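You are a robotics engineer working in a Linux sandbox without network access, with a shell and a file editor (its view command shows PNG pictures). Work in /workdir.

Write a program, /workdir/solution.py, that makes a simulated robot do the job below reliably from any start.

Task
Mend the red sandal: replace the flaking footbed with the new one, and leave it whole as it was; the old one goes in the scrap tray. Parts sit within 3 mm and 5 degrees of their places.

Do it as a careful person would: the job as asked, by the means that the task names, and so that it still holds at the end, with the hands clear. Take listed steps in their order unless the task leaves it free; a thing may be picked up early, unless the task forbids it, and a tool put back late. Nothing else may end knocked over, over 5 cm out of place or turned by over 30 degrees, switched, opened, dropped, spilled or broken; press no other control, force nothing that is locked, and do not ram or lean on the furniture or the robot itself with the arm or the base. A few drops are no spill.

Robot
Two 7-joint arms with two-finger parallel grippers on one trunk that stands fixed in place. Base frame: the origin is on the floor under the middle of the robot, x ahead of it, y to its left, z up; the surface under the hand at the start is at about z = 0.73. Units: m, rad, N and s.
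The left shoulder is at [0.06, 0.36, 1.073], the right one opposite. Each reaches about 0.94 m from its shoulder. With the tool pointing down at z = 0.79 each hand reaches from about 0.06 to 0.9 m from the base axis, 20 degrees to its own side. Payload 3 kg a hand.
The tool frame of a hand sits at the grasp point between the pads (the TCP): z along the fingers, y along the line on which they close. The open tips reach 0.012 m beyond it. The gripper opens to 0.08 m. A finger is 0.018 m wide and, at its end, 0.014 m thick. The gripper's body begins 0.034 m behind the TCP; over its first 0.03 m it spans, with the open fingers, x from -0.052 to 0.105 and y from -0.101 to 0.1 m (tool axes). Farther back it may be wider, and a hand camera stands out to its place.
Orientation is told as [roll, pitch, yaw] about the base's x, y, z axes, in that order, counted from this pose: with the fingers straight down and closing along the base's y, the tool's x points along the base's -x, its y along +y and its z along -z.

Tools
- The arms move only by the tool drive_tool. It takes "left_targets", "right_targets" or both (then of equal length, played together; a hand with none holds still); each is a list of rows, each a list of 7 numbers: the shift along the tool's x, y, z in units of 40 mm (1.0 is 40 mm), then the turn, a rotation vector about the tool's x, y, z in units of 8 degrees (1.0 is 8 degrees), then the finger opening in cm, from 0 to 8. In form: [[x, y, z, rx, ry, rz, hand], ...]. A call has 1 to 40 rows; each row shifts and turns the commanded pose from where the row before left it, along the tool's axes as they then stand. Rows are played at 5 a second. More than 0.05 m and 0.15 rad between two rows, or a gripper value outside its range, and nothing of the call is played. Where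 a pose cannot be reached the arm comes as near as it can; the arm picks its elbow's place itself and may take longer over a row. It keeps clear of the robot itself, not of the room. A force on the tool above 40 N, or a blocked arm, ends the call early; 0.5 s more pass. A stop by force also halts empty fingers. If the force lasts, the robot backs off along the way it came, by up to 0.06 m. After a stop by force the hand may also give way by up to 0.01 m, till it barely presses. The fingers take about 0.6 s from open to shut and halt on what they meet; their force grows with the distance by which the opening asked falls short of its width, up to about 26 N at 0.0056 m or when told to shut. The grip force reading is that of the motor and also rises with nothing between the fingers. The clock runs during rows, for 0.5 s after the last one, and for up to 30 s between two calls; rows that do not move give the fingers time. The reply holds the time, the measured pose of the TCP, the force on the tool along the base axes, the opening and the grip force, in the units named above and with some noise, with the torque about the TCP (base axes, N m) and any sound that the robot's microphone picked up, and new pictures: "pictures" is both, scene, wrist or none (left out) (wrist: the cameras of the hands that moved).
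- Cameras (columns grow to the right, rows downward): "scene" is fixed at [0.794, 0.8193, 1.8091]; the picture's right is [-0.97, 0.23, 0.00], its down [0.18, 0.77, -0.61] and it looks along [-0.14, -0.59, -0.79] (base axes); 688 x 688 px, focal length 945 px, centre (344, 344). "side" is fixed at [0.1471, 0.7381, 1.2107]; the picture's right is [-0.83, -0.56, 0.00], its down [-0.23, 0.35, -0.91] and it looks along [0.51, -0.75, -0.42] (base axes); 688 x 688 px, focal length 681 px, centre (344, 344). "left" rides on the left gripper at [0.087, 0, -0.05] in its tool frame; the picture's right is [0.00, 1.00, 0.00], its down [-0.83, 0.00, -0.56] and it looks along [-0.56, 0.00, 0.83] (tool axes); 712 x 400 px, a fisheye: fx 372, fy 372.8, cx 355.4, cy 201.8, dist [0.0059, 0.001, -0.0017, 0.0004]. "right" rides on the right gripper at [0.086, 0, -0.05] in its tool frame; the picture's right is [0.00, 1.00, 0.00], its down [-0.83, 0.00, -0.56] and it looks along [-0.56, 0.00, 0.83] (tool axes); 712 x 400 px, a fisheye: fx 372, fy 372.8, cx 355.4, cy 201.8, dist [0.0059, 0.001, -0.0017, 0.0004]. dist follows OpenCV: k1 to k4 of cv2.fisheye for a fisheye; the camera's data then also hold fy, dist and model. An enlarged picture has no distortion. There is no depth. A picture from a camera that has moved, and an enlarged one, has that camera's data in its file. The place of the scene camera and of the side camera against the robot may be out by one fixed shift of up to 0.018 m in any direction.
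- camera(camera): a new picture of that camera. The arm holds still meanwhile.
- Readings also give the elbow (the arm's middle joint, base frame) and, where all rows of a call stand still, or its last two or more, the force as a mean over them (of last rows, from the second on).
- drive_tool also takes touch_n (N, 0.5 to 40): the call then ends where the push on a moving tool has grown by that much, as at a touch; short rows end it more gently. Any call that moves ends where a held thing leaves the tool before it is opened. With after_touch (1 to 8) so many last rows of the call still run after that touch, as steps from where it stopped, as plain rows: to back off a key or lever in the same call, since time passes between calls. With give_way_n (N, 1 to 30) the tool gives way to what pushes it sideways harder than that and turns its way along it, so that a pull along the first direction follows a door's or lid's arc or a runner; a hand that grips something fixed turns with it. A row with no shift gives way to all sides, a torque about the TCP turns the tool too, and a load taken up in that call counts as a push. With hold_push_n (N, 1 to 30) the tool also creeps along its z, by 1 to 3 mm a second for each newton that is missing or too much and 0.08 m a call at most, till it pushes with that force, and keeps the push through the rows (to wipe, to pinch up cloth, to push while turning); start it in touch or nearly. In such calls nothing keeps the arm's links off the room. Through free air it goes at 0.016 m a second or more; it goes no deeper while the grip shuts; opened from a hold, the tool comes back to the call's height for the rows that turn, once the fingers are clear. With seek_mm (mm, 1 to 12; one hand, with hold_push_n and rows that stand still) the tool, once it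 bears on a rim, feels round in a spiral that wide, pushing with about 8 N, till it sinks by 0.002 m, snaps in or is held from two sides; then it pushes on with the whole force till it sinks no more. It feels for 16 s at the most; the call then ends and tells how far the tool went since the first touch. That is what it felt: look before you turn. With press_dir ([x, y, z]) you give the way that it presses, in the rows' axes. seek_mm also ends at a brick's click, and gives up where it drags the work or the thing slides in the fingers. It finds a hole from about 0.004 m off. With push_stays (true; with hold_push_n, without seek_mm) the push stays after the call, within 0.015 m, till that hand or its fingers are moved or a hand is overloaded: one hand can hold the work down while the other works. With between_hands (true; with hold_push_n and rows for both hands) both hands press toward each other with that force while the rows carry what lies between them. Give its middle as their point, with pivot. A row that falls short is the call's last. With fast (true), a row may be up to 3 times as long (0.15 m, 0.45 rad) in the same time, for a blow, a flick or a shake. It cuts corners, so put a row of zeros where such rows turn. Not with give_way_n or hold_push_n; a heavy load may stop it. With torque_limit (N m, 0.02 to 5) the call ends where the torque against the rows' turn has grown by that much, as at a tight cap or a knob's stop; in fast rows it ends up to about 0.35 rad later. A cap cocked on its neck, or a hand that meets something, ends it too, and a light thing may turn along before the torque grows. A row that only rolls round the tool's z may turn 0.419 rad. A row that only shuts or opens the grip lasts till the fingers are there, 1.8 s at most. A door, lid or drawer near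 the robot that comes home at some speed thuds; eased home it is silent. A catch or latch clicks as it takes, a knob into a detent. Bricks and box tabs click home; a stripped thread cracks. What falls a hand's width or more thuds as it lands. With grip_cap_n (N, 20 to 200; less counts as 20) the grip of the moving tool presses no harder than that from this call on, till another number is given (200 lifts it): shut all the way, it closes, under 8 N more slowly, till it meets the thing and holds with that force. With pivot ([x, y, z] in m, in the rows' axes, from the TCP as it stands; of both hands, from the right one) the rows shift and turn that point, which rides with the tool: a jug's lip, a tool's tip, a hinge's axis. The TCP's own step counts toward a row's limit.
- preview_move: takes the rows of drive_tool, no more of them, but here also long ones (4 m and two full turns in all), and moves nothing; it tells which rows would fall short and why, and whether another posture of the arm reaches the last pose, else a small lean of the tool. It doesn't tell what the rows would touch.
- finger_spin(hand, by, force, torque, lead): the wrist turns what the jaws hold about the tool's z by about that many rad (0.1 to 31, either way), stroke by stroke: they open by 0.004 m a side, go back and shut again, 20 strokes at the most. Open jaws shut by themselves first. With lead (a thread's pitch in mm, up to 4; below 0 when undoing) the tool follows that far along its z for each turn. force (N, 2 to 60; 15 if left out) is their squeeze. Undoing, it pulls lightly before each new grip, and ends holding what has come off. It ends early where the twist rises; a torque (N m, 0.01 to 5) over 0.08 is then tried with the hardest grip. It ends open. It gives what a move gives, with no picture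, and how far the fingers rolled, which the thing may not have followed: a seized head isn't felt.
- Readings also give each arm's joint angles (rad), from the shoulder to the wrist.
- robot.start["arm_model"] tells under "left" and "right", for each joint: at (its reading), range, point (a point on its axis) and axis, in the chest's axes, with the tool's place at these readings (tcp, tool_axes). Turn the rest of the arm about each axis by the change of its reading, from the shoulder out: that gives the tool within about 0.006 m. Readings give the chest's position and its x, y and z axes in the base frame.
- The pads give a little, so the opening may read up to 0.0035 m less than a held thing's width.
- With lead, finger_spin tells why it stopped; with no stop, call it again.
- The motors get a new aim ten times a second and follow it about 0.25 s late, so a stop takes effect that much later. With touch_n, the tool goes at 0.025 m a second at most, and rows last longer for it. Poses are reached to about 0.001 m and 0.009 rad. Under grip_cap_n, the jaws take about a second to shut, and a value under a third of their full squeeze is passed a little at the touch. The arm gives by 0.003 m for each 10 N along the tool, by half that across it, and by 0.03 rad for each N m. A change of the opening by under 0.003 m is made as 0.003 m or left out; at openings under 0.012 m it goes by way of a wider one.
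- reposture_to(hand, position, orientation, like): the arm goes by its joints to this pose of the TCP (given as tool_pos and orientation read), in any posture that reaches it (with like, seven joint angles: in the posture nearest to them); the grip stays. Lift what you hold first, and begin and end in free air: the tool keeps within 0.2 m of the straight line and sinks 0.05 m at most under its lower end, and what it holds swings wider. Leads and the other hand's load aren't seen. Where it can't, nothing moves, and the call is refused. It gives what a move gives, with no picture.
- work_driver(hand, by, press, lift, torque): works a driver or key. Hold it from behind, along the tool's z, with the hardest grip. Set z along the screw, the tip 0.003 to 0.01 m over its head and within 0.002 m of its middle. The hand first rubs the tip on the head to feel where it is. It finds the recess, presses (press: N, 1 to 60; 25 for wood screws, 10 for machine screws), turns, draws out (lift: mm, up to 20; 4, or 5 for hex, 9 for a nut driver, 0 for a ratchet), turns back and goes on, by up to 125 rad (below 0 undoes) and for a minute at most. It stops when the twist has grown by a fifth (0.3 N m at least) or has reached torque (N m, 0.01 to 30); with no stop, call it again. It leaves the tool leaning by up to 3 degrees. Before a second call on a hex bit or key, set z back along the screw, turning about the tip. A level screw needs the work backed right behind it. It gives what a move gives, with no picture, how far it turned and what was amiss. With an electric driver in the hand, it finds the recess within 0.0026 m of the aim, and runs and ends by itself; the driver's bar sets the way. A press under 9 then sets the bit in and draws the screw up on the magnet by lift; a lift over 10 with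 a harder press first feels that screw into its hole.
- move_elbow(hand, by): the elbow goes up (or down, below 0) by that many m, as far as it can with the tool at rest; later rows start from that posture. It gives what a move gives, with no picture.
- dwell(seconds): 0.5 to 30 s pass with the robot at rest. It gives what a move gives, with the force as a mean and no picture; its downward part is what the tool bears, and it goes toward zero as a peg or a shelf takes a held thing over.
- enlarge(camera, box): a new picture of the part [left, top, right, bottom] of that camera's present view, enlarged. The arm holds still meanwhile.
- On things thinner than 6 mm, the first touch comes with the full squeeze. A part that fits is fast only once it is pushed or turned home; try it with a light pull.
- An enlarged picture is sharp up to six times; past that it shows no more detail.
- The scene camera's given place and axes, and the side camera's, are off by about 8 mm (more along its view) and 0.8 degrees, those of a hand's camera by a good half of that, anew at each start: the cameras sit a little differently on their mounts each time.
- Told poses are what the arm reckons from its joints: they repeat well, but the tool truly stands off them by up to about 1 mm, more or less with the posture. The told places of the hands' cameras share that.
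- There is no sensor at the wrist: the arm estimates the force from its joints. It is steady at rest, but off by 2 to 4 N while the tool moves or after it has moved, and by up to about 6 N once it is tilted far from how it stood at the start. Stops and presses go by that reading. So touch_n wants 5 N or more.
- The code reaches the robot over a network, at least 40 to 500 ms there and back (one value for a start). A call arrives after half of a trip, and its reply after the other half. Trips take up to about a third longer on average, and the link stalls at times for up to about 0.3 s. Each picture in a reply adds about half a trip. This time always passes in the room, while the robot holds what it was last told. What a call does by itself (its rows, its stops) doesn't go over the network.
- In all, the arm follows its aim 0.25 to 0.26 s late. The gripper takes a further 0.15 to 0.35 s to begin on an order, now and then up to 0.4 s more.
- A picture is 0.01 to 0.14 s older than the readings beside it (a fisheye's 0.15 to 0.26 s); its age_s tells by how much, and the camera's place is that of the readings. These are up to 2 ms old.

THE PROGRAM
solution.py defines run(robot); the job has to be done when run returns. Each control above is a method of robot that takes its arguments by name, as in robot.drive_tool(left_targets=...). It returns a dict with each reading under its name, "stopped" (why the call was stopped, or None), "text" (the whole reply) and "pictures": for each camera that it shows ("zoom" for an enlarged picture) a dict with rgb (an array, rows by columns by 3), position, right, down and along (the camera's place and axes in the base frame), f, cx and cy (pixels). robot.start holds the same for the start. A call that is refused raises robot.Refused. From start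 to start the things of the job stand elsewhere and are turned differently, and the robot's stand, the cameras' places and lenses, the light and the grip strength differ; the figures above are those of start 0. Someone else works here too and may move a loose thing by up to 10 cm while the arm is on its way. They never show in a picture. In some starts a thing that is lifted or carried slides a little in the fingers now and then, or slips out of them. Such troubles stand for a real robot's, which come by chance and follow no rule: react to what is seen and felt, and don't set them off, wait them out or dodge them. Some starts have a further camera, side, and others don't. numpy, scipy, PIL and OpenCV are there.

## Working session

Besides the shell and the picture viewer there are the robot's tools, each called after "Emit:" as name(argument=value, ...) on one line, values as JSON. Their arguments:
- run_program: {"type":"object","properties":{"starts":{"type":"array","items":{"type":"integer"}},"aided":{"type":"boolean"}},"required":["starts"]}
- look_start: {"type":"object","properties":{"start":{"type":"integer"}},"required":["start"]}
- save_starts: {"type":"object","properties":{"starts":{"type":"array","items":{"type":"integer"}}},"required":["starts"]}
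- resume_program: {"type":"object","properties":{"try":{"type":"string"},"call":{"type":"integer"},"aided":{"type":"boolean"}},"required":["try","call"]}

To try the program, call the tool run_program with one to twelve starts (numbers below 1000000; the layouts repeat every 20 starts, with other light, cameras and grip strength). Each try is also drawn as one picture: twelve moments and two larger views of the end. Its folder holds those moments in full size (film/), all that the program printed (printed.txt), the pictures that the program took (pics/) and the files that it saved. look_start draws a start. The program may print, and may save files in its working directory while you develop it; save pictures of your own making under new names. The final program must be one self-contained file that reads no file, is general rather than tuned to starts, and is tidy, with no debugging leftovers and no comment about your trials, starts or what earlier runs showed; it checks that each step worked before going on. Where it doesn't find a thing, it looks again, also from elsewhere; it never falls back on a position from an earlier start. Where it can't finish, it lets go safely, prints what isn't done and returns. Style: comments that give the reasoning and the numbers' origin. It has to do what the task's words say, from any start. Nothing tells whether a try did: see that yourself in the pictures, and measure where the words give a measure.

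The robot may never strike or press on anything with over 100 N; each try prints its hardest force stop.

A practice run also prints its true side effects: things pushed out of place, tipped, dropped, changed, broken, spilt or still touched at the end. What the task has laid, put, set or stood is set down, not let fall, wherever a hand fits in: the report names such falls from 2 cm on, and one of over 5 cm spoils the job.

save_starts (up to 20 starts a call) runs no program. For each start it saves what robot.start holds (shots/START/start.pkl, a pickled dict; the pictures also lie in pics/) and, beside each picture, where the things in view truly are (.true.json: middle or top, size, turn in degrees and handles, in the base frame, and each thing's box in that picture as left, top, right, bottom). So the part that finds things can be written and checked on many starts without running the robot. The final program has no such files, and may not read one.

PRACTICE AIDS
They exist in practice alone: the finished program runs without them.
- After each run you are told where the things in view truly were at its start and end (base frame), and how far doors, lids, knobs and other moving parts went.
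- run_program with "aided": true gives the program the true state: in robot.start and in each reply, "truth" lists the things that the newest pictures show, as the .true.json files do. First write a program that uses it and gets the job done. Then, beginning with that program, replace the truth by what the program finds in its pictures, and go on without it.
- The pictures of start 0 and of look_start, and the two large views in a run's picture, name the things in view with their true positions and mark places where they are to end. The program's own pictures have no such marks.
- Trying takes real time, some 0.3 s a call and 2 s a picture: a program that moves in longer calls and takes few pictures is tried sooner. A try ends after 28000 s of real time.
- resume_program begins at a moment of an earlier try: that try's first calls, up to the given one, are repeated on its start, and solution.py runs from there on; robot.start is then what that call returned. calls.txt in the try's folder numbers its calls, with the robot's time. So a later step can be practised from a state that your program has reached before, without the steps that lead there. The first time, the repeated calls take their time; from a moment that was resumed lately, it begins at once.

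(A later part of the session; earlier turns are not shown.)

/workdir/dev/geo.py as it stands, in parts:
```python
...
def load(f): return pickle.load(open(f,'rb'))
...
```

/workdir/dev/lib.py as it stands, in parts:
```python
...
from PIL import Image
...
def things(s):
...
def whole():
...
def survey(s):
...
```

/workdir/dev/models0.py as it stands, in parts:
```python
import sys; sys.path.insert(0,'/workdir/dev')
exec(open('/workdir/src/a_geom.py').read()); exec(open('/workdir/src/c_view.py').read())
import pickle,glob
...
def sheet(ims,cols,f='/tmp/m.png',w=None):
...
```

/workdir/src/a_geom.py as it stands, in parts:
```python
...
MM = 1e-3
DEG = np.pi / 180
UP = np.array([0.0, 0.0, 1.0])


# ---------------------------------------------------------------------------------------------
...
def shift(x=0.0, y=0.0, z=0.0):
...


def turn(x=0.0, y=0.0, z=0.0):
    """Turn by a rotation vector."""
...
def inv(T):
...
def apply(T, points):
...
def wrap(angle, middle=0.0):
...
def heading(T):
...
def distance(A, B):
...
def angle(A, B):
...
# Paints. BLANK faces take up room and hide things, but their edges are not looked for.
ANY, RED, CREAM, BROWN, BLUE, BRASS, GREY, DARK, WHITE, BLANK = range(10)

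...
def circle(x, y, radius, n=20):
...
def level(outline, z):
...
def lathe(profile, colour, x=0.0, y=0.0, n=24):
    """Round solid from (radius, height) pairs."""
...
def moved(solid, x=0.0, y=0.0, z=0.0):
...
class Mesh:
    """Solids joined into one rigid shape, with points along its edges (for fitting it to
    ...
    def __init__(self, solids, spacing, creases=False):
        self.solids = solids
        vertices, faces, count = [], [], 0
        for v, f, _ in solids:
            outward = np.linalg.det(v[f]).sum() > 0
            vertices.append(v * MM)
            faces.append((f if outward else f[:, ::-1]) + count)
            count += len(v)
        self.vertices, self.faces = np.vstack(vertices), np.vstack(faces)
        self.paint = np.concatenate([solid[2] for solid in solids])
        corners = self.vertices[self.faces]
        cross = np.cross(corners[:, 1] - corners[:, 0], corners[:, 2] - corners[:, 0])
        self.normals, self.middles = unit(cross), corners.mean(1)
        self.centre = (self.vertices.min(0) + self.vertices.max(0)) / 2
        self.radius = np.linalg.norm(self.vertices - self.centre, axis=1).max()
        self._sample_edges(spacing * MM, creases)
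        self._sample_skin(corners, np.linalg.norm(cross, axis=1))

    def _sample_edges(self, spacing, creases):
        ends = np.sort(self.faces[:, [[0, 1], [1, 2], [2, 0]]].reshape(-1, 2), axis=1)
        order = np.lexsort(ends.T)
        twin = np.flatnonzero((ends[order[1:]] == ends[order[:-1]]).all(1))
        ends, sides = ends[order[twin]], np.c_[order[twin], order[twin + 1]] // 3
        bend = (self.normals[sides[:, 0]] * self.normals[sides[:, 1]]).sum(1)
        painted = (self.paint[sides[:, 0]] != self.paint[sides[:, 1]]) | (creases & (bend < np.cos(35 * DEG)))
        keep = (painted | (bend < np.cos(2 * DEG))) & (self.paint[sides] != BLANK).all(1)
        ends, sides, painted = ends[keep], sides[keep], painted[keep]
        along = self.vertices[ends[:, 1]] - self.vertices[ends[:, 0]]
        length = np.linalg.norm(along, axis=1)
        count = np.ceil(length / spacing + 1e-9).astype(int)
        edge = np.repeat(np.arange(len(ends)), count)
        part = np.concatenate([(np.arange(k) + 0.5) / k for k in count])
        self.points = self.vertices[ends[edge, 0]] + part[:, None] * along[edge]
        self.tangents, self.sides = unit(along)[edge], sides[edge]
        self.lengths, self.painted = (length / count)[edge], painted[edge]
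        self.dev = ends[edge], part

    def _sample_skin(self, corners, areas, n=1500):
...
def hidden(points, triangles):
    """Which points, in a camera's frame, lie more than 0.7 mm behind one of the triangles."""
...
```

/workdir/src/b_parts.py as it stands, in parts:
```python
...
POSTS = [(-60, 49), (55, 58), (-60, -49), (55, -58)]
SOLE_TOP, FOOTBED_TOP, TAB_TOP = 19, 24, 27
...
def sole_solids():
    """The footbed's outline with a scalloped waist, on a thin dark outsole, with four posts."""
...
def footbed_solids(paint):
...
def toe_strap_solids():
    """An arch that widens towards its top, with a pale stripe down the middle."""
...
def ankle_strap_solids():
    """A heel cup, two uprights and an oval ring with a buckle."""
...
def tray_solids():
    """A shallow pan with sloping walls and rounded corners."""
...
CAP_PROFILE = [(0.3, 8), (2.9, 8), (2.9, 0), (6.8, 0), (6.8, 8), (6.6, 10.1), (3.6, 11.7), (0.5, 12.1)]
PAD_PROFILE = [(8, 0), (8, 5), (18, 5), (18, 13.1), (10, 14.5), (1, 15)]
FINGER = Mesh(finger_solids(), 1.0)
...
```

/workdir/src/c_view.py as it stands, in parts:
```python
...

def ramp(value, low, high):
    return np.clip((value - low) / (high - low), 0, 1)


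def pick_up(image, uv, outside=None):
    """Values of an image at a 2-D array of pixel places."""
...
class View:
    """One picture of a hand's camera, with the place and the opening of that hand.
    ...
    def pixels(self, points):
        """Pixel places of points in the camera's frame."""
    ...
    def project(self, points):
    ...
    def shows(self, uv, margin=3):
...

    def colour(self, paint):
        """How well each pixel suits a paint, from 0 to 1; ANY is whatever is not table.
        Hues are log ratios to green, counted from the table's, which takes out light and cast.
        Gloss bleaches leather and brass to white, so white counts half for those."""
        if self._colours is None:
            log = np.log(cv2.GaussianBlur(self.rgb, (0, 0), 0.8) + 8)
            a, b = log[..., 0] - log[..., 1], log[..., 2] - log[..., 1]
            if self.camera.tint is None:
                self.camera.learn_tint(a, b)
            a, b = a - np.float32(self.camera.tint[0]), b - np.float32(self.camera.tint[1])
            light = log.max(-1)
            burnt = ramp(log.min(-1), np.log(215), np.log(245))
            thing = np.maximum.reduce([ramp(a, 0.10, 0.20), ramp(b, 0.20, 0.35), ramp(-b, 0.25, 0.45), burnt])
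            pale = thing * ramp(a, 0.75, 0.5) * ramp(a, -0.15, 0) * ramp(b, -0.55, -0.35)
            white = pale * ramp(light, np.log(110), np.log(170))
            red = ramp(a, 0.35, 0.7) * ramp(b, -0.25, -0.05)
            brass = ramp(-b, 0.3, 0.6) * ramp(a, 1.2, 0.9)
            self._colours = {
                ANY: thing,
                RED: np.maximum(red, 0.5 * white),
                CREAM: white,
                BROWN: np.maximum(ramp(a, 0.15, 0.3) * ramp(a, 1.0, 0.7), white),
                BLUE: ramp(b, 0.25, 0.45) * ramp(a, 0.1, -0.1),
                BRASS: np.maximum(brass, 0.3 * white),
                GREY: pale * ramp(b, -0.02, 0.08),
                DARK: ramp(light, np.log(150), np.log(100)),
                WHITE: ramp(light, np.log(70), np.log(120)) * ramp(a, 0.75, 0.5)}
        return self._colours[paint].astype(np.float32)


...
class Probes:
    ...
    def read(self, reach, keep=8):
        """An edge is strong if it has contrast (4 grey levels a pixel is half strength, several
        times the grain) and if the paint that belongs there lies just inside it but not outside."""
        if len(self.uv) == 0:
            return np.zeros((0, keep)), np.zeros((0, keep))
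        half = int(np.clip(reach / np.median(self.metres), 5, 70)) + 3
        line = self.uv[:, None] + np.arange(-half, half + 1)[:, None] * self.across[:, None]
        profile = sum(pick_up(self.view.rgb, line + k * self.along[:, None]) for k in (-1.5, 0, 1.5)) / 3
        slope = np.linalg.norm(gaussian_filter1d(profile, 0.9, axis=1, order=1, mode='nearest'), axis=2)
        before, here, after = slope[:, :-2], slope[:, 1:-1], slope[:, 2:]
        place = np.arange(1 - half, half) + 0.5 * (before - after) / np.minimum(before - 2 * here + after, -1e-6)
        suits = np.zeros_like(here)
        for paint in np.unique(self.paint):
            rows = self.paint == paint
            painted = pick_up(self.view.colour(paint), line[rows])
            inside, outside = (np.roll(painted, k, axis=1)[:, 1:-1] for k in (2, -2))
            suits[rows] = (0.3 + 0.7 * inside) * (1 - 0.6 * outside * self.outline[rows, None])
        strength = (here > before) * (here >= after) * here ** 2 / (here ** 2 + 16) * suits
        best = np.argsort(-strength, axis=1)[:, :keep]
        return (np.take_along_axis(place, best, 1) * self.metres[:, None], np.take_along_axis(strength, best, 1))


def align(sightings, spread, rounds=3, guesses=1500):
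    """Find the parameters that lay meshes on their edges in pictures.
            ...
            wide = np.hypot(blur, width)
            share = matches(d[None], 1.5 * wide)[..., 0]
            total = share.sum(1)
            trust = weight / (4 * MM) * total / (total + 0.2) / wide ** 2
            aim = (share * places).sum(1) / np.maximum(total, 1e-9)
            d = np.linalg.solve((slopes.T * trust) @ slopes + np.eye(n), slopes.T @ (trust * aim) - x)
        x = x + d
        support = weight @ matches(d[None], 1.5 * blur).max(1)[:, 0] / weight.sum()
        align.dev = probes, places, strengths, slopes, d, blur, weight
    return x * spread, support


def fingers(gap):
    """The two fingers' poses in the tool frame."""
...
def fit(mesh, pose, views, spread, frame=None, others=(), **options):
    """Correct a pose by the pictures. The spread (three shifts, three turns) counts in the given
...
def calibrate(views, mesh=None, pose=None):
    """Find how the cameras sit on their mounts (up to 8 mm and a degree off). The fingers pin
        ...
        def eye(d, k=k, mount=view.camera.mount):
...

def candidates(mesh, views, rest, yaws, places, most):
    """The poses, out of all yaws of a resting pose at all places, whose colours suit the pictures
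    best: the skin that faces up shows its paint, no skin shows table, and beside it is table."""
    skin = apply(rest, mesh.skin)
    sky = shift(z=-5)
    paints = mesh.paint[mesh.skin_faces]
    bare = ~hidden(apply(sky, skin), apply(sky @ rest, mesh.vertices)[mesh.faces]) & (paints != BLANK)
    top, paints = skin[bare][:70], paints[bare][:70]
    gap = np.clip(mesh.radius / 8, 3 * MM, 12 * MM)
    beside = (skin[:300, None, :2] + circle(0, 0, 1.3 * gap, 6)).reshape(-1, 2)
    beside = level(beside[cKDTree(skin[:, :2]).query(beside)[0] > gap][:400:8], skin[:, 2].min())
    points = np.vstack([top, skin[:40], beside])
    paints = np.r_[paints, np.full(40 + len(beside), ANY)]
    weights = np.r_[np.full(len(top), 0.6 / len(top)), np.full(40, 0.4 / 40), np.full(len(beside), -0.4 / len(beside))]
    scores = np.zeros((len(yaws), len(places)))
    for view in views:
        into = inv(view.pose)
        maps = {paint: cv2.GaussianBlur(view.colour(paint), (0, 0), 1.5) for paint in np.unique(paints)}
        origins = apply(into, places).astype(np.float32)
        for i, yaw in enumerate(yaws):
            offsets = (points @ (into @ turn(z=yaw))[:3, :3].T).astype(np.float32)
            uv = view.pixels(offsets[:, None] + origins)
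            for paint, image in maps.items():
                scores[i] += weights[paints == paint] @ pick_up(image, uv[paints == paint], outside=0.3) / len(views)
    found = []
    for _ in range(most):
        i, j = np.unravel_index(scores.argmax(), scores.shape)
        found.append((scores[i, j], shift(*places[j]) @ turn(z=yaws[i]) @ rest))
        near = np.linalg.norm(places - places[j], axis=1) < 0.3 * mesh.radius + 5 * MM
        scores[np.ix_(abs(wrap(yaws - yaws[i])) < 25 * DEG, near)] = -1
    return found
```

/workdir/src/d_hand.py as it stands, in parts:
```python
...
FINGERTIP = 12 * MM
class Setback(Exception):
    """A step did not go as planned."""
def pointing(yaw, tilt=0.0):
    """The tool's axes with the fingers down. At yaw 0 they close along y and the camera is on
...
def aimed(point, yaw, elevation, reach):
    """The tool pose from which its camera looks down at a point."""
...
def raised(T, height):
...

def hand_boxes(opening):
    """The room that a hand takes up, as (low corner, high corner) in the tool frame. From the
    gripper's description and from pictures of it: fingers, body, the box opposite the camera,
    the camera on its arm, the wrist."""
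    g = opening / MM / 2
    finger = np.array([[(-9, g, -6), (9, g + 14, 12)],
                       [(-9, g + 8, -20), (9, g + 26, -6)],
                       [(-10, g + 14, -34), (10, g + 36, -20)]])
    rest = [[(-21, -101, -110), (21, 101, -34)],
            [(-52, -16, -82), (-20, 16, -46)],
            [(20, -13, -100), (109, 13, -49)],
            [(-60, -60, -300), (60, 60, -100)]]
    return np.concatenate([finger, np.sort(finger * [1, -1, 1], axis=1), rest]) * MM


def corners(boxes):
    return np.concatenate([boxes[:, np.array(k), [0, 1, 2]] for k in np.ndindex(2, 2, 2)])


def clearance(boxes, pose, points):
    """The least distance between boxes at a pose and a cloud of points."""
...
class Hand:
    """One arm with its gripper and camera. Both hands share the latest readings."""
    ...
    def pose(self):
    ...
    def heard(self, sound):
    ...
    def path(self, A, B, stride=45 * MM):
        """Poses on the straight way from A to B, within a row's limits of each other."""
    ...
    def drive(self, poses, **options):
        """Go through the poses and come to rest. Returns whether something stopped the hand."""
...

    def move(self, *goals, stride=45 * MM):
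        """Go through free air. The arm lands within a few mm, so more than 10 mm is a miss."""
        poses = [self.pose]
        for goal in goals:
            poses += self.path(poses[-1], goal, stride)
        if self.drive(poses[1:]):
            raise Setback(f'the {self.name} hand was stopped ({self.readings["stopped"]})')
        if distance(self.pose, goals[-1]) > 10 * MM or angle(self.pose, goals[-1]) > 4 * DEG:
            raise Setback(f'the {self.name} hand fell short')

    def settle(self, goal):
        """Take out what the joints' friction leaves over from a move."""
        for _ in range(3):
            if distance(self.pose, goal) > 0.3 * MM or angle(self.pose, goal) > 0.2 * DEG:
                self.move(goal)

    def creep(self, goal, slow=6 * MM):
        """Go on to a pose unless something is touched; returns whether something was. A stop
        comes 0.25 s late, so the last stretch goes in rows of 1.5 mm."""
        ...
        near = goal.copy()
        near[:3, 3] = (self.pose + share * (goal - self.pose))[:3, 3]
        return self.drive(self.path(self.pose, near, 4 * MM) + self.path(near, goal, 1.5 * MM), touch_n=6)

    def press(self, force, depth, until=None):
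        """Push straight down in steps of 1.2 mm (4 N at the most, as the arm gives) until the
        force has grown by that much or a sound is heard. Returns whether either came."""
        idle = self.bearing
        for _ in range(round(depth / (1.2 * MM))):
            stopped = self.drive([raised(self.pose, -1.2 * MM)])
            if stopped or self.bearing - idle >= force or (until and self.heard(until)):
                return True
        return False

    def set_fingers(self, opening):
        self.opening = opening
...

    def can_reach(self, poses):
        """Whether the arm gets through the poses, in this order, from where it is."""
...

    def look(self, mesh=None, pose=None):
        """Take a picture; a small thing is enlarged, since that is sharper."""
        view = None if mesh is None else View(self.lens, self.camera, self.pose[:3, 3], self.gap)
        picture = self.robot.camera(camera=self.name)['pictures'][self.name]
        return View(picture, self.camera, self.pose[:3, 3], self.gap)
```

View /tmp/m.png

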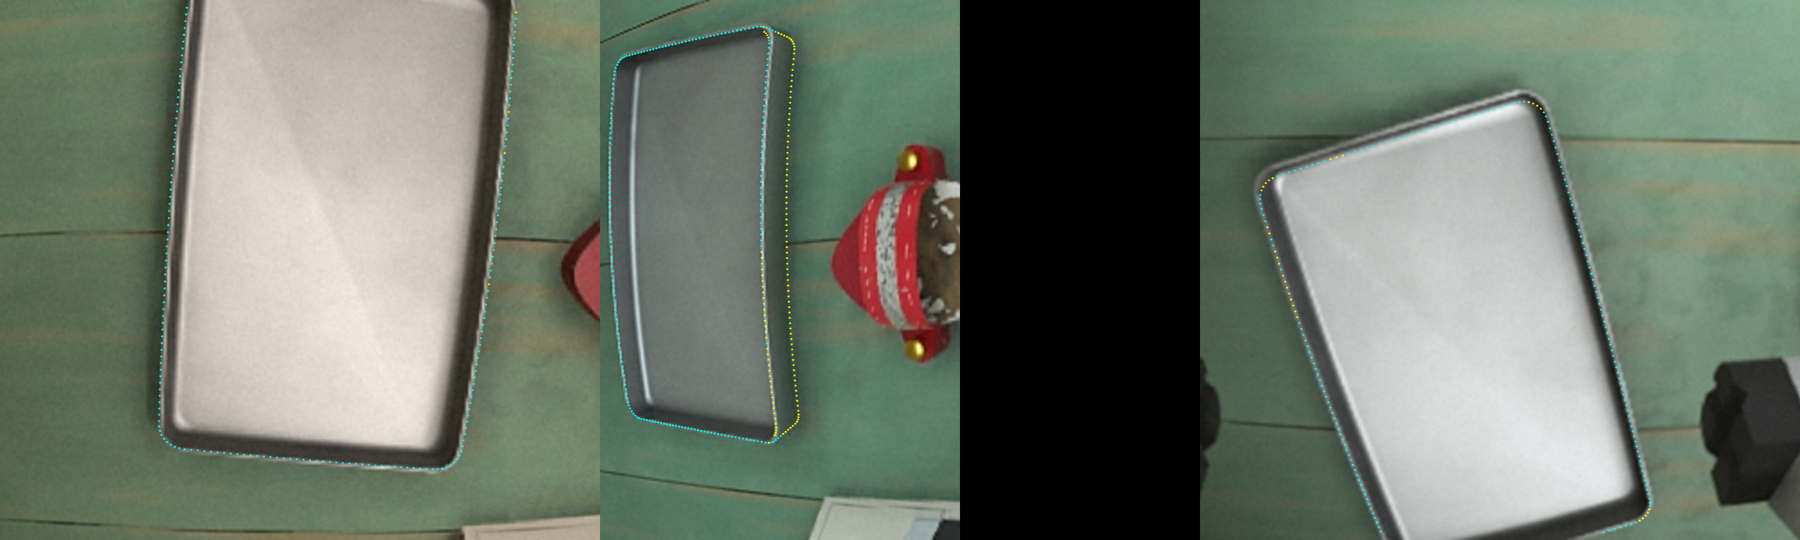

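```bash
cd /workdir; python3 - <<'E'
import re
s=open('src/c_view.py').read()
s=s.replace('''        Hues are log ratios to green, counted from the table's, which takes out light and cast.
        Gloss bleaches leather and brass to white, so white counts half for those."""''','''        Hues are log ratios to green, counted from the table's, which takes out light and cast."""''')
s=s.replace('''            red = ramp(a, 0.35, 0.7) * ramp(b, -0.25, -0.05)
            brass = ramp(-b, 0.3, 0.6) * ramp(a, 1.2, 0.9)
''','')
s=s.replace("RED: np.maximum(red, 0.5 * white),","RED: ramp(a, 0.35, 0.7) * ramp(b, -0.25, -0.05),")
s=s.replace("BROWN: np.maximum(ramp(a, 0.15, 0.3) * ramp(a, 1.0, 0.7), white),","BROWN: ramp(a, 0.15, 0.3) * ramp(a, 1.0, 0.7) * ramp(b, 0.05, -0.1),")
s=s.replace("BRASS: np.maximum(brass, 0.3 * white),","BRASS: ramp(-b, 0.3, 0.6) * ramp(a, 1.2, 0.9),")
s=s.replace('''            painted = pick_up(self.view.colour(paint), line[rows])
''','''            painted = np.maximum(pick_up(self.view.colour(paint), line[rows]),
                                 BLEACHED.get(paint, 0) * pick_up(self.view.colour(CREAM), line[rows]))
''')
s=s.replace('''

def ramp(value''','''# How much white counts for a paint at an edge: gloss bleaches leather and brass, and the old
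# footbed has white flakes.
BLEACHED = {RED: 0.5, BRASS: 0.3, BROWN: 1.0}


def ramp(value''',1)
s=s.replace('''    def colour(self, paint):''','''    def unblocked(self):
        """An image that is 0 where the hand's own fingers are in the way and 1 elsewhere."""
        mask = np.ones(self.rgb.shape[:2], np.float32)
        for T in fingers(self.gap):
            for vertices, _, _ in FINGER.solids:
                uv = self.project(apply(self.tool @ T, vertices * MM))
                cv2.fillConvexPoly(mask, cv2.convexHull(uv.clip(-5000, 5000).astype(np.int32)), 0)
        return cv2.erode(mask, np.ones((7, 7)))

    def colour(self, paint):''')
i=s.index('def candidates')
s=s[:i]+'''def candidates(mesh, views, rest, yaws, places, most):
    """The poses, out of all yaws of a resting pose at all places, whose colours suit the pictures
    best: the skin that faces up shows its paint, no skin shows table, and beside it is table.
    Each view that shows a point votes for or against; one that does not abstains."""
    skin = apply(rest, mesh.skin)
    sky = shift(z=-5)
    paints = mesh.paint[mesh.skin_faces]
    bare = ~hidden(apply(sky, skin), apply(sky @ rest, mesh.vertices)[mesh.faces]) & (paints != BLANK)
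    top, paints = skin[bare][:60], paints[bare][:60]
    gap = np.clip(mesh.radius / 8, 3 * MM, 12 * MM)
    beside = (skin[:300, None, :2] + circle(0, 0, 1.3 * gap, 6)).reshape(-1, 2)
    beside = beside[cKDTree(skin[:, :2]).query(beside)[0] > gap]
    beside = level(beside[::len(beside) // 40 + 1], skin[:, 2].min())
    points = np.vstack([top, skin[:30], beside])
    paints = np.r_[paints, np.full(30 + len(beside), ANY)]
    weights = np.r_[np.full(len(top), 0.6 / len(top)), np.full(30, 0.4 / 30), np.full(len(beside), -0.7 / len(beside))]
    scores = np.zeros((len(yaws), len(places)))
    for view in views:
        into, mask = inv(view.pose), view.unblocked()
        votes = {paint: cv2.GaussianBlur((view.colour(paint) - 0.5) * mask, (0, 0), 1.5) for paint in np.unique(paints)}
        shown = np.flatnonzero(view.shows(view.project(places), margin=-100))
        origins = apply(into, places[shown]).astype(np.float32)
        for i, yaw in enumerate(yaws if len(shown) else ()):
            offsets = (points @ (into @ turn(z=yaw))[:3, :3].T).astype(np.float32)
            uv = view.pixels(offsets[:, None] + origins)
            for paint, image in votes.items():
                scores[i, shown] += weights[paints == paint] @ pick_up(image, uv[paints == paint], outside=0)
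    found = []
    for _ in range(most):
        i, j = np.unravel_index(scores.argmax(), scores.shape)
        found.append((scores[i, j], shift(*places[j]) @ turn(z=yaws[i]) @ rest))
        near = np.linalg.norm(places - places[j], axis=1) < 0.3 * mesh.radius + 5 * MM
        scores[np.ix_(abs(wrap(yaws - yaws[i])) < 25 * DEG, near)] = -np.inf
    return found
'''
open('src/c_view.py','w').write(s)
E
cat > dev/t_find.py <<'E'
exec(open('/workdir/dev/lib.py').read())
W=whole(); NF=Mesh(footbed_solids(CREAM),2.5); TR=Mesh(tray_solids(),4)
for s in range(12):
    tr=things(s); vs=survey(s); o='%2d %.2f %.2f'%(s,calibrate(vs[:2])[1],calibrate(vs[2:])[1]); t=time.time()
    for name,m,z,dy in [('red sandal sole',W,0.73,0),('new footbed',NF,0.746,0),('scrap tray',TR,0.73,90)]:
        X,Y=np.meshgrid(np.arange(0.3,0.95,0.015),np.arange(-0.55,0.55,0.015)); places=level(np.c_[X.ravel(),Y.ravel()],z)
        c=candidates(m,vs,np.eye(4),np.arange(18 if dy else 36)*10*DEG,places,2)
        T,sup=fit(m,c[0][1],vs,[.007,.007,.002,.001,.001,4*DEG]); _,sup2=fit(m,c[1][1],vs,[.007,.007,.002,.001,.001,4*DEG])
        e=np.r_[(T[:2,3]-tr[name]['centre'][:2])*1000,(T[2,3]-z)*1000,((heading(T)/DEG-tr[name]['yaw']-dy+(90 if dy else 180))%(180 if dy else 360))-(90 if dy else 180)]
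        o+=' | %.2f/%.2f %.2f/%.2f %s'%(c[0][0],c[1][0],sup,sup2,np.round(e).astype(int))
    print(o,'%.1f'%(time.time()-t))
E
python3 dev/t_find.py
```

```text
 0 0.72 0.64 | 1.07/0.64 0.49/0.17 [ 1 -2  1  0] | 1.87/1.36 0.67/0.15 [ 1 -2  1  0] | 1.80/1.63 0.55/0.55 [ 2 -1  1  0] 6.2
 1 0.65 0.56 | 1.13/0.68 0.48/0.15 [0 0 2 0] | 2.09/1.55 0.61/0.14 [ 1 -1  3  0] | 1.39/1.15 0.36/0.37 [ 1 -1 -4  0] 6.3
 2 0.76 0.71 | 1.01/0.66 0.49/0.20 [ 0 -3  2  0] | 1.70/1.12 0.54/0.35 [ 0 -5  2  0] | 1.81/1.51 0.50/0.16 [1 0 2 0] 6.4
 3 0.73 0.62 | 0.85/0.58 0.38/0.20 [ 0  1 -2  0] | 1.40/1.02 0.48/0.28 [ 0  1 -1  0] | 1.47/1.27 0.41/0.20 [ 1 -1 -4  0] 6.3
 4 0.75 0.66 | 1.27/0.57 0.49/0.26 [ 1 -1 -1  0] | 2.57/1.73 0.66/0.13 [2 0 0 0] | 1.56/1.49 0.43/0.17 [ 0 -3 -4  0] 6.9
 5 0.73 0.68 | 0.65/0.41 0.47/0.21 [ 2  0 -2  0] | 1.05/1.04 0.36/0.50 [-132 -330    3  -55] | 0.99/0.96 0.29/0.29 [ 9 -1 -4  0] 6.2
 6 0.66 0.62 | 1.19/0.63 0.50/0.30 [ 1 -2  0  0] | 1.99/1.48 0.65/0.13 [ 1 -1 -1  0] | 1.90/1.55 0.49/0.47 [ 1 -1 -1  0] 6.6
 7 0.67 0.62 | 1.09/0.59 0.53/0.18 [ 1  0 -1  0] | 2.39/1.82 0.66/0.13 [2 0 1 0] | 1.65/1.27 0.48/0.32 [ 1 -3 -7 -1] 6.5
 8 0.74 0.59 | 1.10/0.65 0.37/0.28 [ 3  1 -2  1] | 1.92/1.52 0.52/0.14 [ 2  4 -2  0] | 2.01/1.40 0.44/0.08 [ 3 -1 -8  0] 6.5
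 9 0.75 0.67 | 1.05/0.65 0.49/0.18 [1 1 1 0] | 2.33/1.51 0.67/0.14 [0 0 3 0] | 1.59/1.40 0.38/0.38 [ 3  1 -3  0] 7.0
10 0.71 0.57 | 1.20/0.59 0.44/0.31 [0 0 0 0] | 1.98/1.60 0.63/0.31 [ 1  1 -1  0] | 1.70/1.64 0.42/0.41 [ 1 -1 -3  0] 6.9
11 0.66 0.69 | 0.92/0.71 0.48/0.22 [0 2 2 0] | 2.33/1.73 0.57/0.14 [-2  0  6  0] | 1.78/1.70 0.42/0.42 [ 2  2 -3  0] 7.9
```

```bash
cd /workdir; python3 - <<'E'
s=open('src/d_hand.py').read()
a=s.index('def hand_boxes'); b=s.index('def corners')
s=s[:a]+'''def hand_boxes(opening):
    """The room that a hand takes up, as (low corner, high corner) in the tool frame, from the
    gripper's description and from pictures of it. All but the fingers get 4 mm to spare."""
    g = opening / MM / 2
    finger = np.array([[(-5, g, 8), (5, g + 14, 11.4)],
                       [(-9, g, -6), (9, g + 14, 8)],
                       [(-9, g + 8, -20), (9, g + 26, -6)],
                       [(-10, g + 14, -34), (10, g + 36, -20)]])
    body = [(-20, -101, -110), (20, 101, -34)]
    side_box = [(-52, -16, -82), (-20, 16, -46)]
    camera = [(20, -13, -100), (109, 13, -49)]
    wrist = [(-55, -55, -300), (55, 55, -105)]
    rest = np.array([body, side_box, camera, wrist]) + [[-4], [4]]
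    return np.concatenate([finger, np.sort(finger * [1, -1, 1], axis=1), rest]) * MM


'''+s[b:]
a=s.index('    def move(self'); b=s.index('    def settle')
s=s[:a]+'''    def follow(self, poses):
        """Drive through free air. The arm lands within a few mm, so more than 10 mm is a miss."""
        if self.drive(poses):
            raise Setback(f'the {self.name} hand was stopped ({self.readings["stopped"]})')
        if distance(self.pose, poses[-1]) > 10 * MM or angle(self.pose, poses[-1]) > 4 * DEG:
            raise Setback(f'the {self.name} hand fell short')

    def move(self, *goals, stride=45 * MM):
        """Go straight from goal to goal. The arm lags 0.25 s, so it waits two rows at a corner."""
        poses = []
        for A, B in zip((self.pose,) + goals, goals):
            poses += poses[-1:] * 2 + self.path(A, B, stride)
        self.follow(poses)

'''+s[b:]
s=s.replace('touch_n=6','touch_n=7')
a=s.index('    def press(self'); b=s.index('    def set_fingers')
s=s[:a]+'''    def press(self, force, depth, until=None):
        """Push straight down in steps of 1.2 mm (4 N at the most, as the arm gives) until the
        force has grown by that much or a sound is heard. Returns how far the force has grown."""
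        idle = self.bearing
        for _ in range(round(depth / (1.2 * MM))):
            stopped = self.drive([raised(self.pose, -1.2 * MM)])
            if stopped or self.bearing - idle >= force or (until and self.heard(until)):
                break
        return self.bearing - idle

'''+s[b:]
a=s.index('    def look(self')
s=s[:a]+'''    def look(self, mesh=None, pose=None):
        """Take a picture, and an enlarged one as well of a small mesh at that pose."""
        picture = self.robot.camera(camera=self.name)['pictures'][self.name]
        views = [View(picture, self.camera, self.pose[:3, 3], self.gap)]
        if mesh is not None and mesh.radius < 30 * MM:
            centre = apply(pose, mesh.centre)
            half = min(picture['f'] * (mesh.radius + 15 * MM) / np.linalg.norm(centre - views[0].pose[:3, 3]), 190)
            u, v = np.clip(views[0].project(centre), half, np.array(picture['rgb'].shape[1::-1]) - half)
            reply = self.robot.enlarge(camera=self.name, box=[int(u - half), int(v - half), int(u + half), int(v + half)])
            views.append(View(reply['pictures']['zoom'], self.camera, self.pose[:3, 3], self.gap))
        return views
'''
open('src/d_hand.py','w').write(s)
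s=open('src/a_geom.py').read()
s=s.replace("        self.dev = ends[edge], part\n","")
s=s.replace('''        self._sample_skin(corners, np.linalg.norm(cross, axis=1))
''','''        self._sample_skin(corners, np.linalg.norm(cross, axis=1))
        points = np.vstack([self.vertices, self.points, self.skin])
        self.cloud = points[np.unique(np.round(points / (3 * MM)), axis=0, return_index=True)[1]]
''')
open('src/a_geom.py','w').write(s)
s=open('src/c_view.py').read()
s=s.replace("        align.dev = probes, places, strengths, slopes, d, blur, weight\n","")
open('src/c_view.py','w').write(s)
E
cat > src/e_scene.py <<'E'
# ---------------------------------------------------------------------------------------------
# What is where
# ---------------------------------------------------------------------------------------------

def grips(contact, yaws, tilts, depths):
    """Tool poses in a part's frame, best first. The pads bear on the contact (mm), and the
    fingertips reach beyond it by one of the depths (mm)."""
    return [shift(*np.array(contact) * MM) @ pointing(yaw * DEG, tilt * DEG) @ shift(z=depth * MM - FINGERTIP)
            for tilt in tilts for depth in depths for yaw in yaws]


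class Thing:
    """A shape and its pose. A part has also a seat on the sole, grips, and its width in them."""

    def __init__(self, name, mesh, symmetry=1, seat=None, grips=(), width=0):
        self.name, self.mesh, self.symmetry = name, mesh, symmetry
        self.seat, self.grips, self.width = seat, grips, width * MM
        # 8 mm of room beside each pad cover the errors of sight and of the arm many times.
        self.opening = min(self.width + 16 * MM, 80 * MM)
        self.pose = None

    @property
    def round(self):
        return self.symmetry > 2


class Scene:
    """The things of the job, which of them sit on the sole, and what else is on the table."""

    def __init__(self):
        def seat(x, y, z, yaw=0):
            return shift(x * MM, y * MM, z * MM) @ turn(z=yaw * DEG)

        all_round = sorted(range(-150, 181, 30), key=abs)
        # The sole is cut away under the footbed's waist, so the fingers can reach below it there.
        waist = grips((-22, -3.5, 2.5), (0, 180), (0, 15), (5.5, 2.5))
        self.old, self.new = (Thing(name, Mesh(footbed_solids(paint), 2), 1, seat(0, 0, SOLE_TOP), waist, 61)
                              for name, paint in (('the old footbed', BROWN), ('the new footbed', CREAM)))
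        self.pad = Thing('the heel pad', Mesh([lathe(PAD_PROFILE, BLUE, n=32)], 1.5, creases=True), 12,
                         seat(-90, 0, SOLE_TOP), grips((0, 0, 9), all_round, (0, 20), (2.5,)), 34)
        self.toe = Thing('the toe strap', Mesh(toe_strap_solids(), 1.5), 2,
                         seat(55, 0, FOOTBED_TOP), grips((0, 0, 39), (90, -90), (0, 20, -20), (10,)), 37.5)
        self.ankle = Thing('the ankle strap', Mesh(ankle_strap_solids(), 1.5), 1,
                           seat(-78, 0, FOOTBED_TOP), grips((-4, 0, 58), (0, 180), (0, 20, -20), (6,)), 64.5)
        # A cap's first grip leans outwards, since the straps stand 10 to 15 mm from it.
        cap = Mesh([lathe(CAP_PROFILE, BRASS)], 1, creases=True)
        self.caps = [Thing(f'the {"left" if y > 0 else "right"} {"front" if x > 0 else "rear"} cap', cap, 12,
                           seat(x, y, TAB_TOP, -90 * np.sign(y)), grips((0, 0, 6), all_round, (20, 0), (2,)), 13)
                     for x, y in POSTS]
        self.sandal = Thing('the sandal', None)
        self.tray = Thing('the scrap tray', Mesh(tray_solids(), 4), 2)
        self.parts = [self.old, self.new, self.pad, self.toe, self.ankle] + self.caps
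        self.seated = [part for part in self.parts if part is not self.new]
        self._assemblies = {}
        self.sandal.mesh = self.assembly()
        self.height = TABLE_HEIGHT
        self.taken, self.fixtures = np.zeros((0, 2)), np.zeros((0, 3))

    def assembly(self, without=None):
        """The sole with the parts that sit on it, as one mesh."""
        parts = tuple(part for part in self.parts if part in self.seated and part is not without)
        if parts not in self._assemblies:
            solids = [moved(solid, *part.seat[:3, 3] / MM) for part in parts for solid in part.mesh.solids]
            self._assemblies[parts] = Mesh(sole_solids() + solids, 2)
        return self._assemblies[parts]

    def put(self, thing, pose):
        """Note where a thing is; the sandal takes its parts along."""
        thing.pose = pose
        if thing is self.sandal:
            for part in self.seated:
                part.pose = pose @ part.seat

    def set_seated(self, part, seated):
        self.seated = [other for other in self.seated if other is not part] + [part] * seated
        self.sandal.mesh = self.assembly()
        self.put(self.sandal, self.sandal.pose)

    def shapes(self, without=None):
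        """Mesh and pose of everything known, less one thing."""
        loose = [thing for thing in self.parts + [self.tray] if thing not in self.seated and thing is not without]
        shapes = [(thing.mesh, thing.pose) for thing in loose]
        if without is not self.sandal:
            shapes.append((self.assembly(without), self.sandal.pose))
        return [(mesh, pose) for mesh, pose in shapes if pose is not None]

    def cloud(self, without=None):
        """Points on everything that a hand could hit, less one thing."""
        return np.vstack([self.fixtures] + [apply(pose, mesh.cloud) for mesh, pose in self.shapes(without)])

    def room(self, without=None):
        """A function that gives, for points, how far the bare table reaches around each."""
        tree = cKDTree(np.vstack([self.taken, self.cloud(without)[:, :2]]))
        return lambda points: tree.query(points[..., :2], distance_upper_bound=0.1)[0].clip(0, 0.1)

    def map_table(self, views):
        """Mark where no view shows bare table and no known thing lies. Beyond the table's near
        edge that is a wall or the leaflet, whose face rises 2.75 to 1 up to 0.265 m."""
        cell = 5 * MM
        x, y = np.meshgrid(np.arange(0.15, 1.15, cell), np.arange(-0.8, 0.8, cell), indexing='ij')
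        cells = np.stack([x, y, np.full_like(x, self.height)], -1)
        self.fixtures = np.zeros((0, 3))
        bare = cKDTree(self.cloud()[:, :2]).query(cells[..., :2], distance_upper_bound=0.1)[0] < 10 * MM
        for view in views:
            bare |= pick_up(view.colour(TABLE) * view.unblocked(), view.project(cells), outside=0) > 0.6
        # Joints and scuffs in the planks are narrower than 25 mm, and so are green specks elsewhere.
        for operation in (cv2.MORPH_CLOSE, cv2.MORPH_OPEN):
            bare = cv2.morphologyEx(bare.astype(np.uint8), operation, np.ones((5, 5))) > 0
        self.taken = cells[~bare][:, :2]
        edge = np.percentile(x[bare.argmax(0), 0][abs(y[0]) < 0.35], 90)
        tops = np.minimum(3 * (x - np.maximum.accumulate(np.where(bare, x, -1), axis=0)), 0.275)
        rim = ~bare & (x > edge + 0.02) & (cv2.dilate(bare.astype(np.uint8), np.ones((41, 41))) > 0)
        rim[1::2] = rim[:, 1::2] = False
        self.fixtures = np.vstack([(cells + (tops - drop)[..., None] * UP)[rim & (tops > drop)]
                                   for drop in np.arange(0, 0.275, 0.035)])
E
python3 - <<'E'
s=open('/workdir/src/a_geom.py').read()
s=s.replace("ANY, RED, CREAM, BROWN, BLUE, BRASS, GREY, DARK, WHITE, BLANK = range(10)","ANY, RED, CREAM, BROWN, BLUE, BRASS, GREY, DARK, WHITE, TABLE, BLANK = range(11)")
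s=s.replace("UP = np.array([0.0, 0.0, 1.0])\n","UP = np.array([0.0, 0.0, 1.0])\nTABLE_HEIGHT = 0.73\n")
open('/workdir/src/a_geom.py','w').write(s)
s=open('/workdir/src/c_view.py').read()
s=s.replace("                ANY: thing,\n","                ANY: thing,\n                TABLE: (1 - thing) * ramp(light, np.log(45), np.log(60)),\n")
open('/workdir/src/c_view.py','w').write(s)
s=open('/workdir/dev/lib.py').read().replace("[a-c]_","[a-e]_")
open('/workdir/dev/lib.py','w').write(s)
E
cat > /tmp/a.py <<'E'
exec(open('/workdir/dev/lib.py').read())
ims=[]
for s in range(12):
    t=time.time(); sc=Scene(); tr=things(s); vs=survey(s); calibrate(vs[:2]); calibrate(vs[2:])
    for th,name,z,dy in [(sc.sandal,'red sandal sole',0.73,0),(sc.new,'new footbed',0.746,0),(sc.tray,'scrap tray',0.73,90)]:
        sc.put(th,shift(*tr[name]['centre'][:2],z)@turn(z=(tr[name]['yaw']+dy)*DEG))
    sc.map_table(vs); print(time.time()-t,len(sc.fixtures),len(sc.cloud()))
    im=np.full((400,640,3),255,np.uint8)
    px=lambda p:(np.clip(((1.15-p[:,0])/0.0025).astype(int),0,399),np.clip(((0.8-p[:,1])/0.0025).astype(int),0,639))
    for d in ((0,0),(0.0025,0),(0,0.0025),(0.0025,0.0025)): im[px(sc.taken+d-0.001)]=200
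    c=sc.cloud(); c=c[np.argsort(c[:,2])]; h=((c[:,2]-0.73)/0.28*255).clip(0,255)
    im=np.array(im); 
    for d in ((0,0,0),(0.0025,0,0),(0,0.0025,0),(0.0025,0.0025,0)): im[px(c+d)]=np.c_[h,0*h,255-h]
    ims.append(im)
sheet(ims,4,w=480)
E
python3 /tmp/a.py
```

```text
0.5867288112640381 25088 34826
0.5097298622131348 20518 30256
0.498732328414917 24444 34182
0.48363399505615234 24233 33971
0.4832882881164551 24628 34366
0.4830615520477295 18741 28479
0.49447107315063477 25628 35366
0.5122742652893066 23398 33136
0.607982873916626 22621 32359
0.6411831378936768 24277 34015
0.5404696464538574 24938 34676
0.5006217956542969 24232 33970
```

View /tmp/m.png

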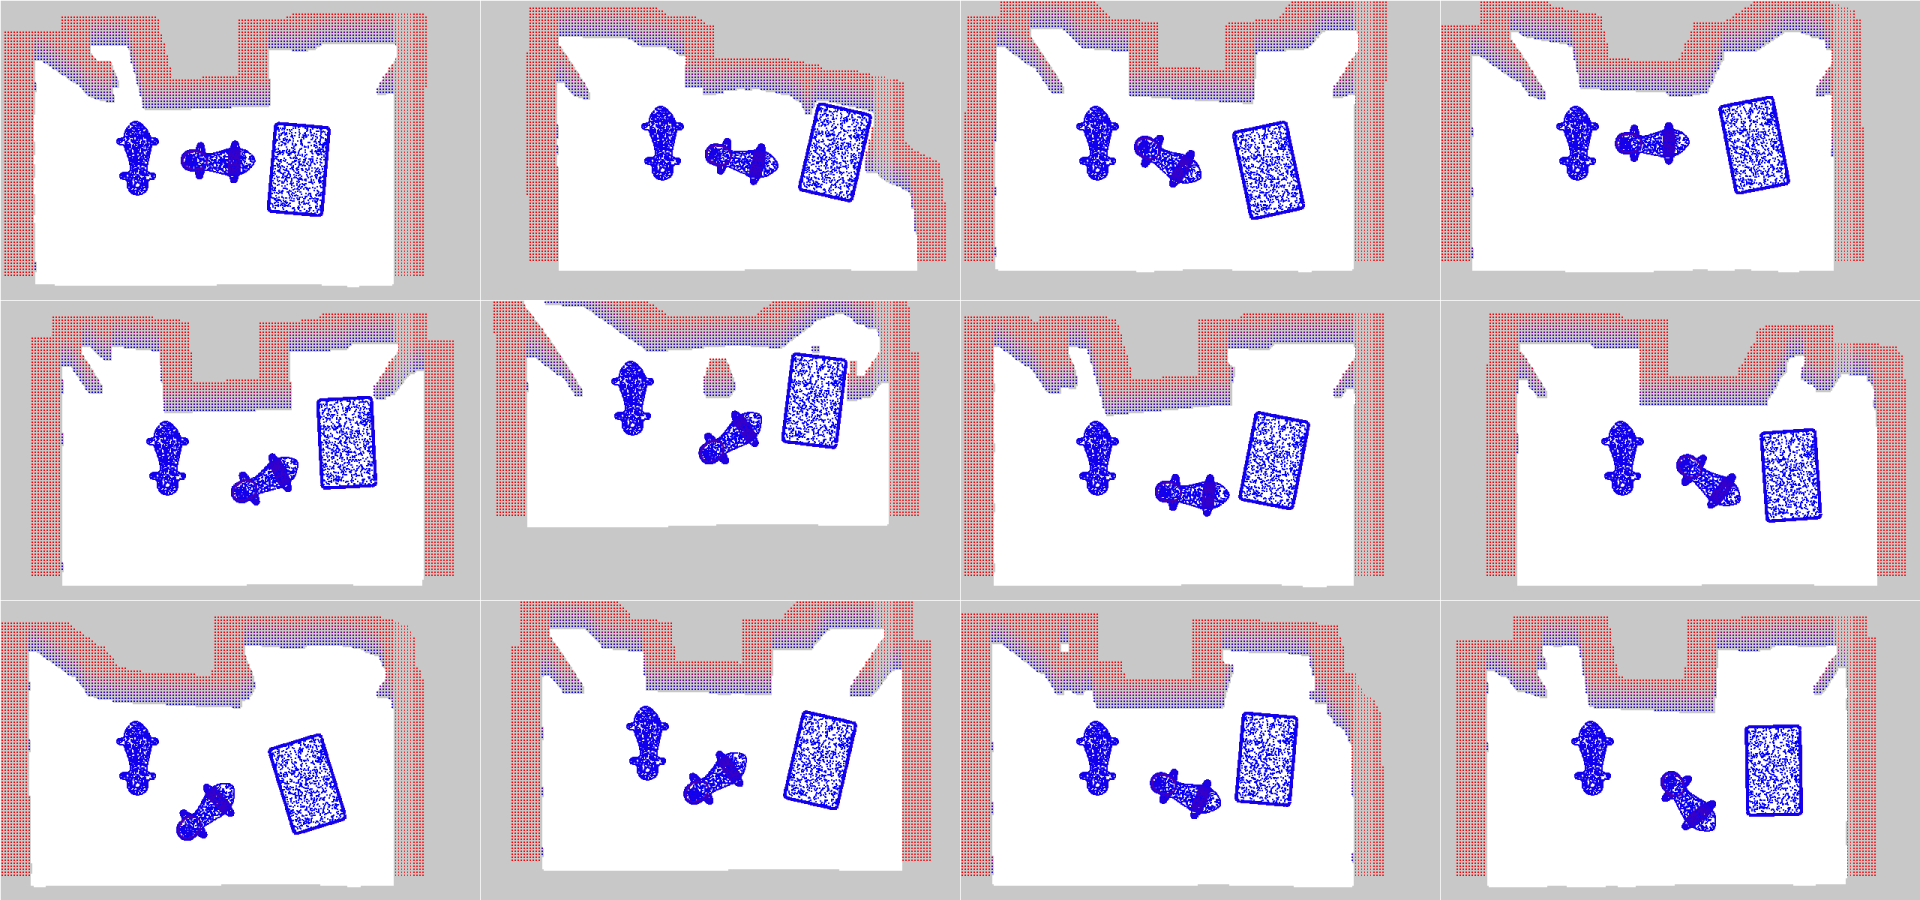

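```bash
cd /workdir; cat > src/f_job.py <<'E'
# ---------------------------------------------------------------------------------------------
# The job
# ---------------------------------------------------------------------------------------------

# From 70 mm back along the fingers, a gripping place lies in the middle of the hand's picture.
BACK = shift(z=-70 * MM)
# A mesh at its true pose has about half of its outline on edges, a misplaced one under a third.
SEEN = 0.3
# How far a thing that lies flat is sought around where it was: shifts, then turns.
FLAT = np.array([3 * MM, 3 * MM, 0.7 * MM, 0.15 * DEG, 0.15 * DEG, 2 * DEG])


class Job:
    def __init__(self, robot):
        readings = dict(robot.start)
        self.hands = self.left, self.right = Hand(robot, readings, 'left'), Hand(robot, readings, 'right')
        self.scene = Scene()

    def other(self, hand):
        return self.right if hand is self.left else self.left

    # ----- getting about

    def is_clear(self, hand, pose, cloud, opening=None, margin=1.5 * MM):
        boxes = hand_boxes(hand.opening if opening is None else opening)
        tips = apply(pose, FINGER.solids[0][0] * MM)
        lowest = min(tips[:, 2].min(), apply(pose, corners(boxes[-4:]))[:, 2].min())
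        return lowest > self.scene.height and clearance(boxes, pose, cloud) > margin

    def travel(self, hand, goal):
        """Go up, across and down, no higher than it takes to pass everything by 7 mm:
        what slips out of the fingers then has the least way to fall."""
        other = self.other(hand)
        shell = np.concatenate([np.linspace(*corners(box[None]).reshape(2, 4, 3), 8) for box in hand_boxes(other.opening)])
        cloud = np.vstack([self.scene.cloud(hand.load), apply(other.pose, shell.reshape(-1, 3))])
        boxes = hand_boxes(max(hand.opening, hand.gap))
        if hand.load:
            held = apply(hand.hold, hand.load.mesh.vertices)
            boxes = np.concatenate([boxes, [[held.min(0), held.max(0)]]])
        start = hand.pose
        for height in max(start[2, 3], goal[2, 3]) + 0.004 * np.arange(30) ** 1.3:
            A, B = (raised(T, height - T[2, 3]) for T in (start, goal))
            if all(clearance(boxes, T, cloud) > 7 * MM for T in [A] + hand.path(A, B, 15 * MM)):
                return hand.move(A, B, goal)
        raise Setback(f'the {hand.name} hand finds no clear way')

    def rest(self, hand):
        """Take an idle hand up and to its own side."""
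        home = shift(0.42, hand.side * 0.34, self.scene.height + 0.28) @ pointing(0)
        if distance(hand.pose, home) > 0.02:
            self.travel(hand, home)

    def visit(self, hand, pose):
        """Look from a pose if the hand can get there; otherwise there are no views."""
        if not (self.is_clear(hand, pose, self.scene.cloud(), margin=0.02) and hand.can_reach([pose])):
            return []
        self.rest(self.other(hand))
        self.travel(hand, pose)
        return hand.look()

    # ----- seeing

    def survey(self):
        """Pictures of the whole table from 0.42 m. The hands stay above 1.03 m, over the
        leaflet, and apart; the places differ so that the fingers hide other spots each time."""
        views = []
        for hand in self.hands:
            for x, y, elevation in ((0.82, 0.18, 70), (0.62, 0.32, 85), (0.40, 0.24, 85)):
                self.travel(hand, aimed([x, hand.side * y, self.scene.height], 0, elevation * DEG, 0.42))
                views += hand.look()
        return views

    def detect(self, thing, views, height, centre=(0.6, 0.0), reach=0.65):
        """Search pictures for a thing that lies at a height; note its pose if it is found."""
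        pitch = np.clip(thing.mesh.radius / 8, 4 * MM, 15 * MM)
        places = np.mgrid[0.2:1.0:pitch, -0.7:0.7:pitch].reshape(2, -1).T
        places = level(places[np.linalg.norm(places - centre, axis=1) < reach], height)
        yaws = np.arange(0, 1 if thing.round else 360 / thing.symmetry, 10) * DEG
        spread = [pitch / 2, pitch / 2, 2 * MM, 0.1 * DEG, 0.1 * DEG, 4 * DEG * (not thing.round)]
        fits = [(*fit(thing.mesh, pose, views, spread), score)
                for score, pose in candidates(thing.mesh, views, np.eye(4), yaws, places, 3)]
        pose, support, _ = max(fits, key=lambda f: f[1] + 0.2 * f[2])
        if support < 0.25:
            raise Setback(f'{thing.name} is not to be seen')
        self.scene.put(thing, pose)

    def track(self, thing, views, cover=()):
        """Correct a thing's pose by new views; a seated part goes with the whole sandal."""
        thing = self.scene.sandal if thing in self.scene.seated else thing
        spread = FLAT * [1, 1, 1, 1, 1, not thing.round]
        pose, support = fit(thing.mesh, thing.pose, views, spread, others=self.scene.shapes(thing) if not cover else cover)
        if support < SEEN:
            raise Setback(f'{thing.name} is not where it was')
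        self.scene.put(thing, pose)

    def get_bearings(self):
        """Find the things, learn how the cameras sit, and map the table."""
        scene, sandal = self.scene, self.scene.sandal
        views = self.survey()
        for hand in self.hands:
            calibrate([view for view in views if view.camera is hand.camera])
        self.detect(sandal, views, scene.height)
        self.detect(scene.tray, views, scene.height)
        self.detect(scene.new, views, scene.height + 16 * MM)
        scene.map_table(views)
        # Seen from opposite sides, an error in a camera's axes cannot pass for a shift.
        close = []
        for hand in self.hands:
            for yaw in (45, -45, -135):
                close += self.visit(hand, aimed(apply(sandal.pose, [0, 0, 0.02]), hand.side * yaw * DEG, 70 * DEG, 0.28))
        pose, support = calibrate(close, sandal.mesh, sandal.pose)
        if support < SEEN:
            raise Setback('the cameras do not agree on the sandal')
        scene.height = pose[2, 3]
        scene.put(sandal, shift(*pose[:3, 3]) @ turn(z=heading(pose)))
        self.track(scene.tray, views)
        self.track(scene.new, views)

    # ----- gripping

    def choose(self, part, targets, hands=None):
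        """A hand, a grip and a target for which the hand fits and reaches at both ends."""
        cloud = self.scene.cloud(part)
        usable = [grip for grip in part.grips if self.is_clear(self.left, part.pose @ grip, cloud, part.opening)]
        previews = 0
        for target in targets:
            middle = (part.pose[1, 3] + target[1, 3]) / 2 - self.scene.sandal.pose[1, 3]
            options = [(0.3 * part.grips.index(grip, ) if False else 0, hand, grip) for grip in usable for hand in hands or self.hands]
        raise Setback(f'no grip on {part.name} serves')
E
echo
```

```text
(no output)
```

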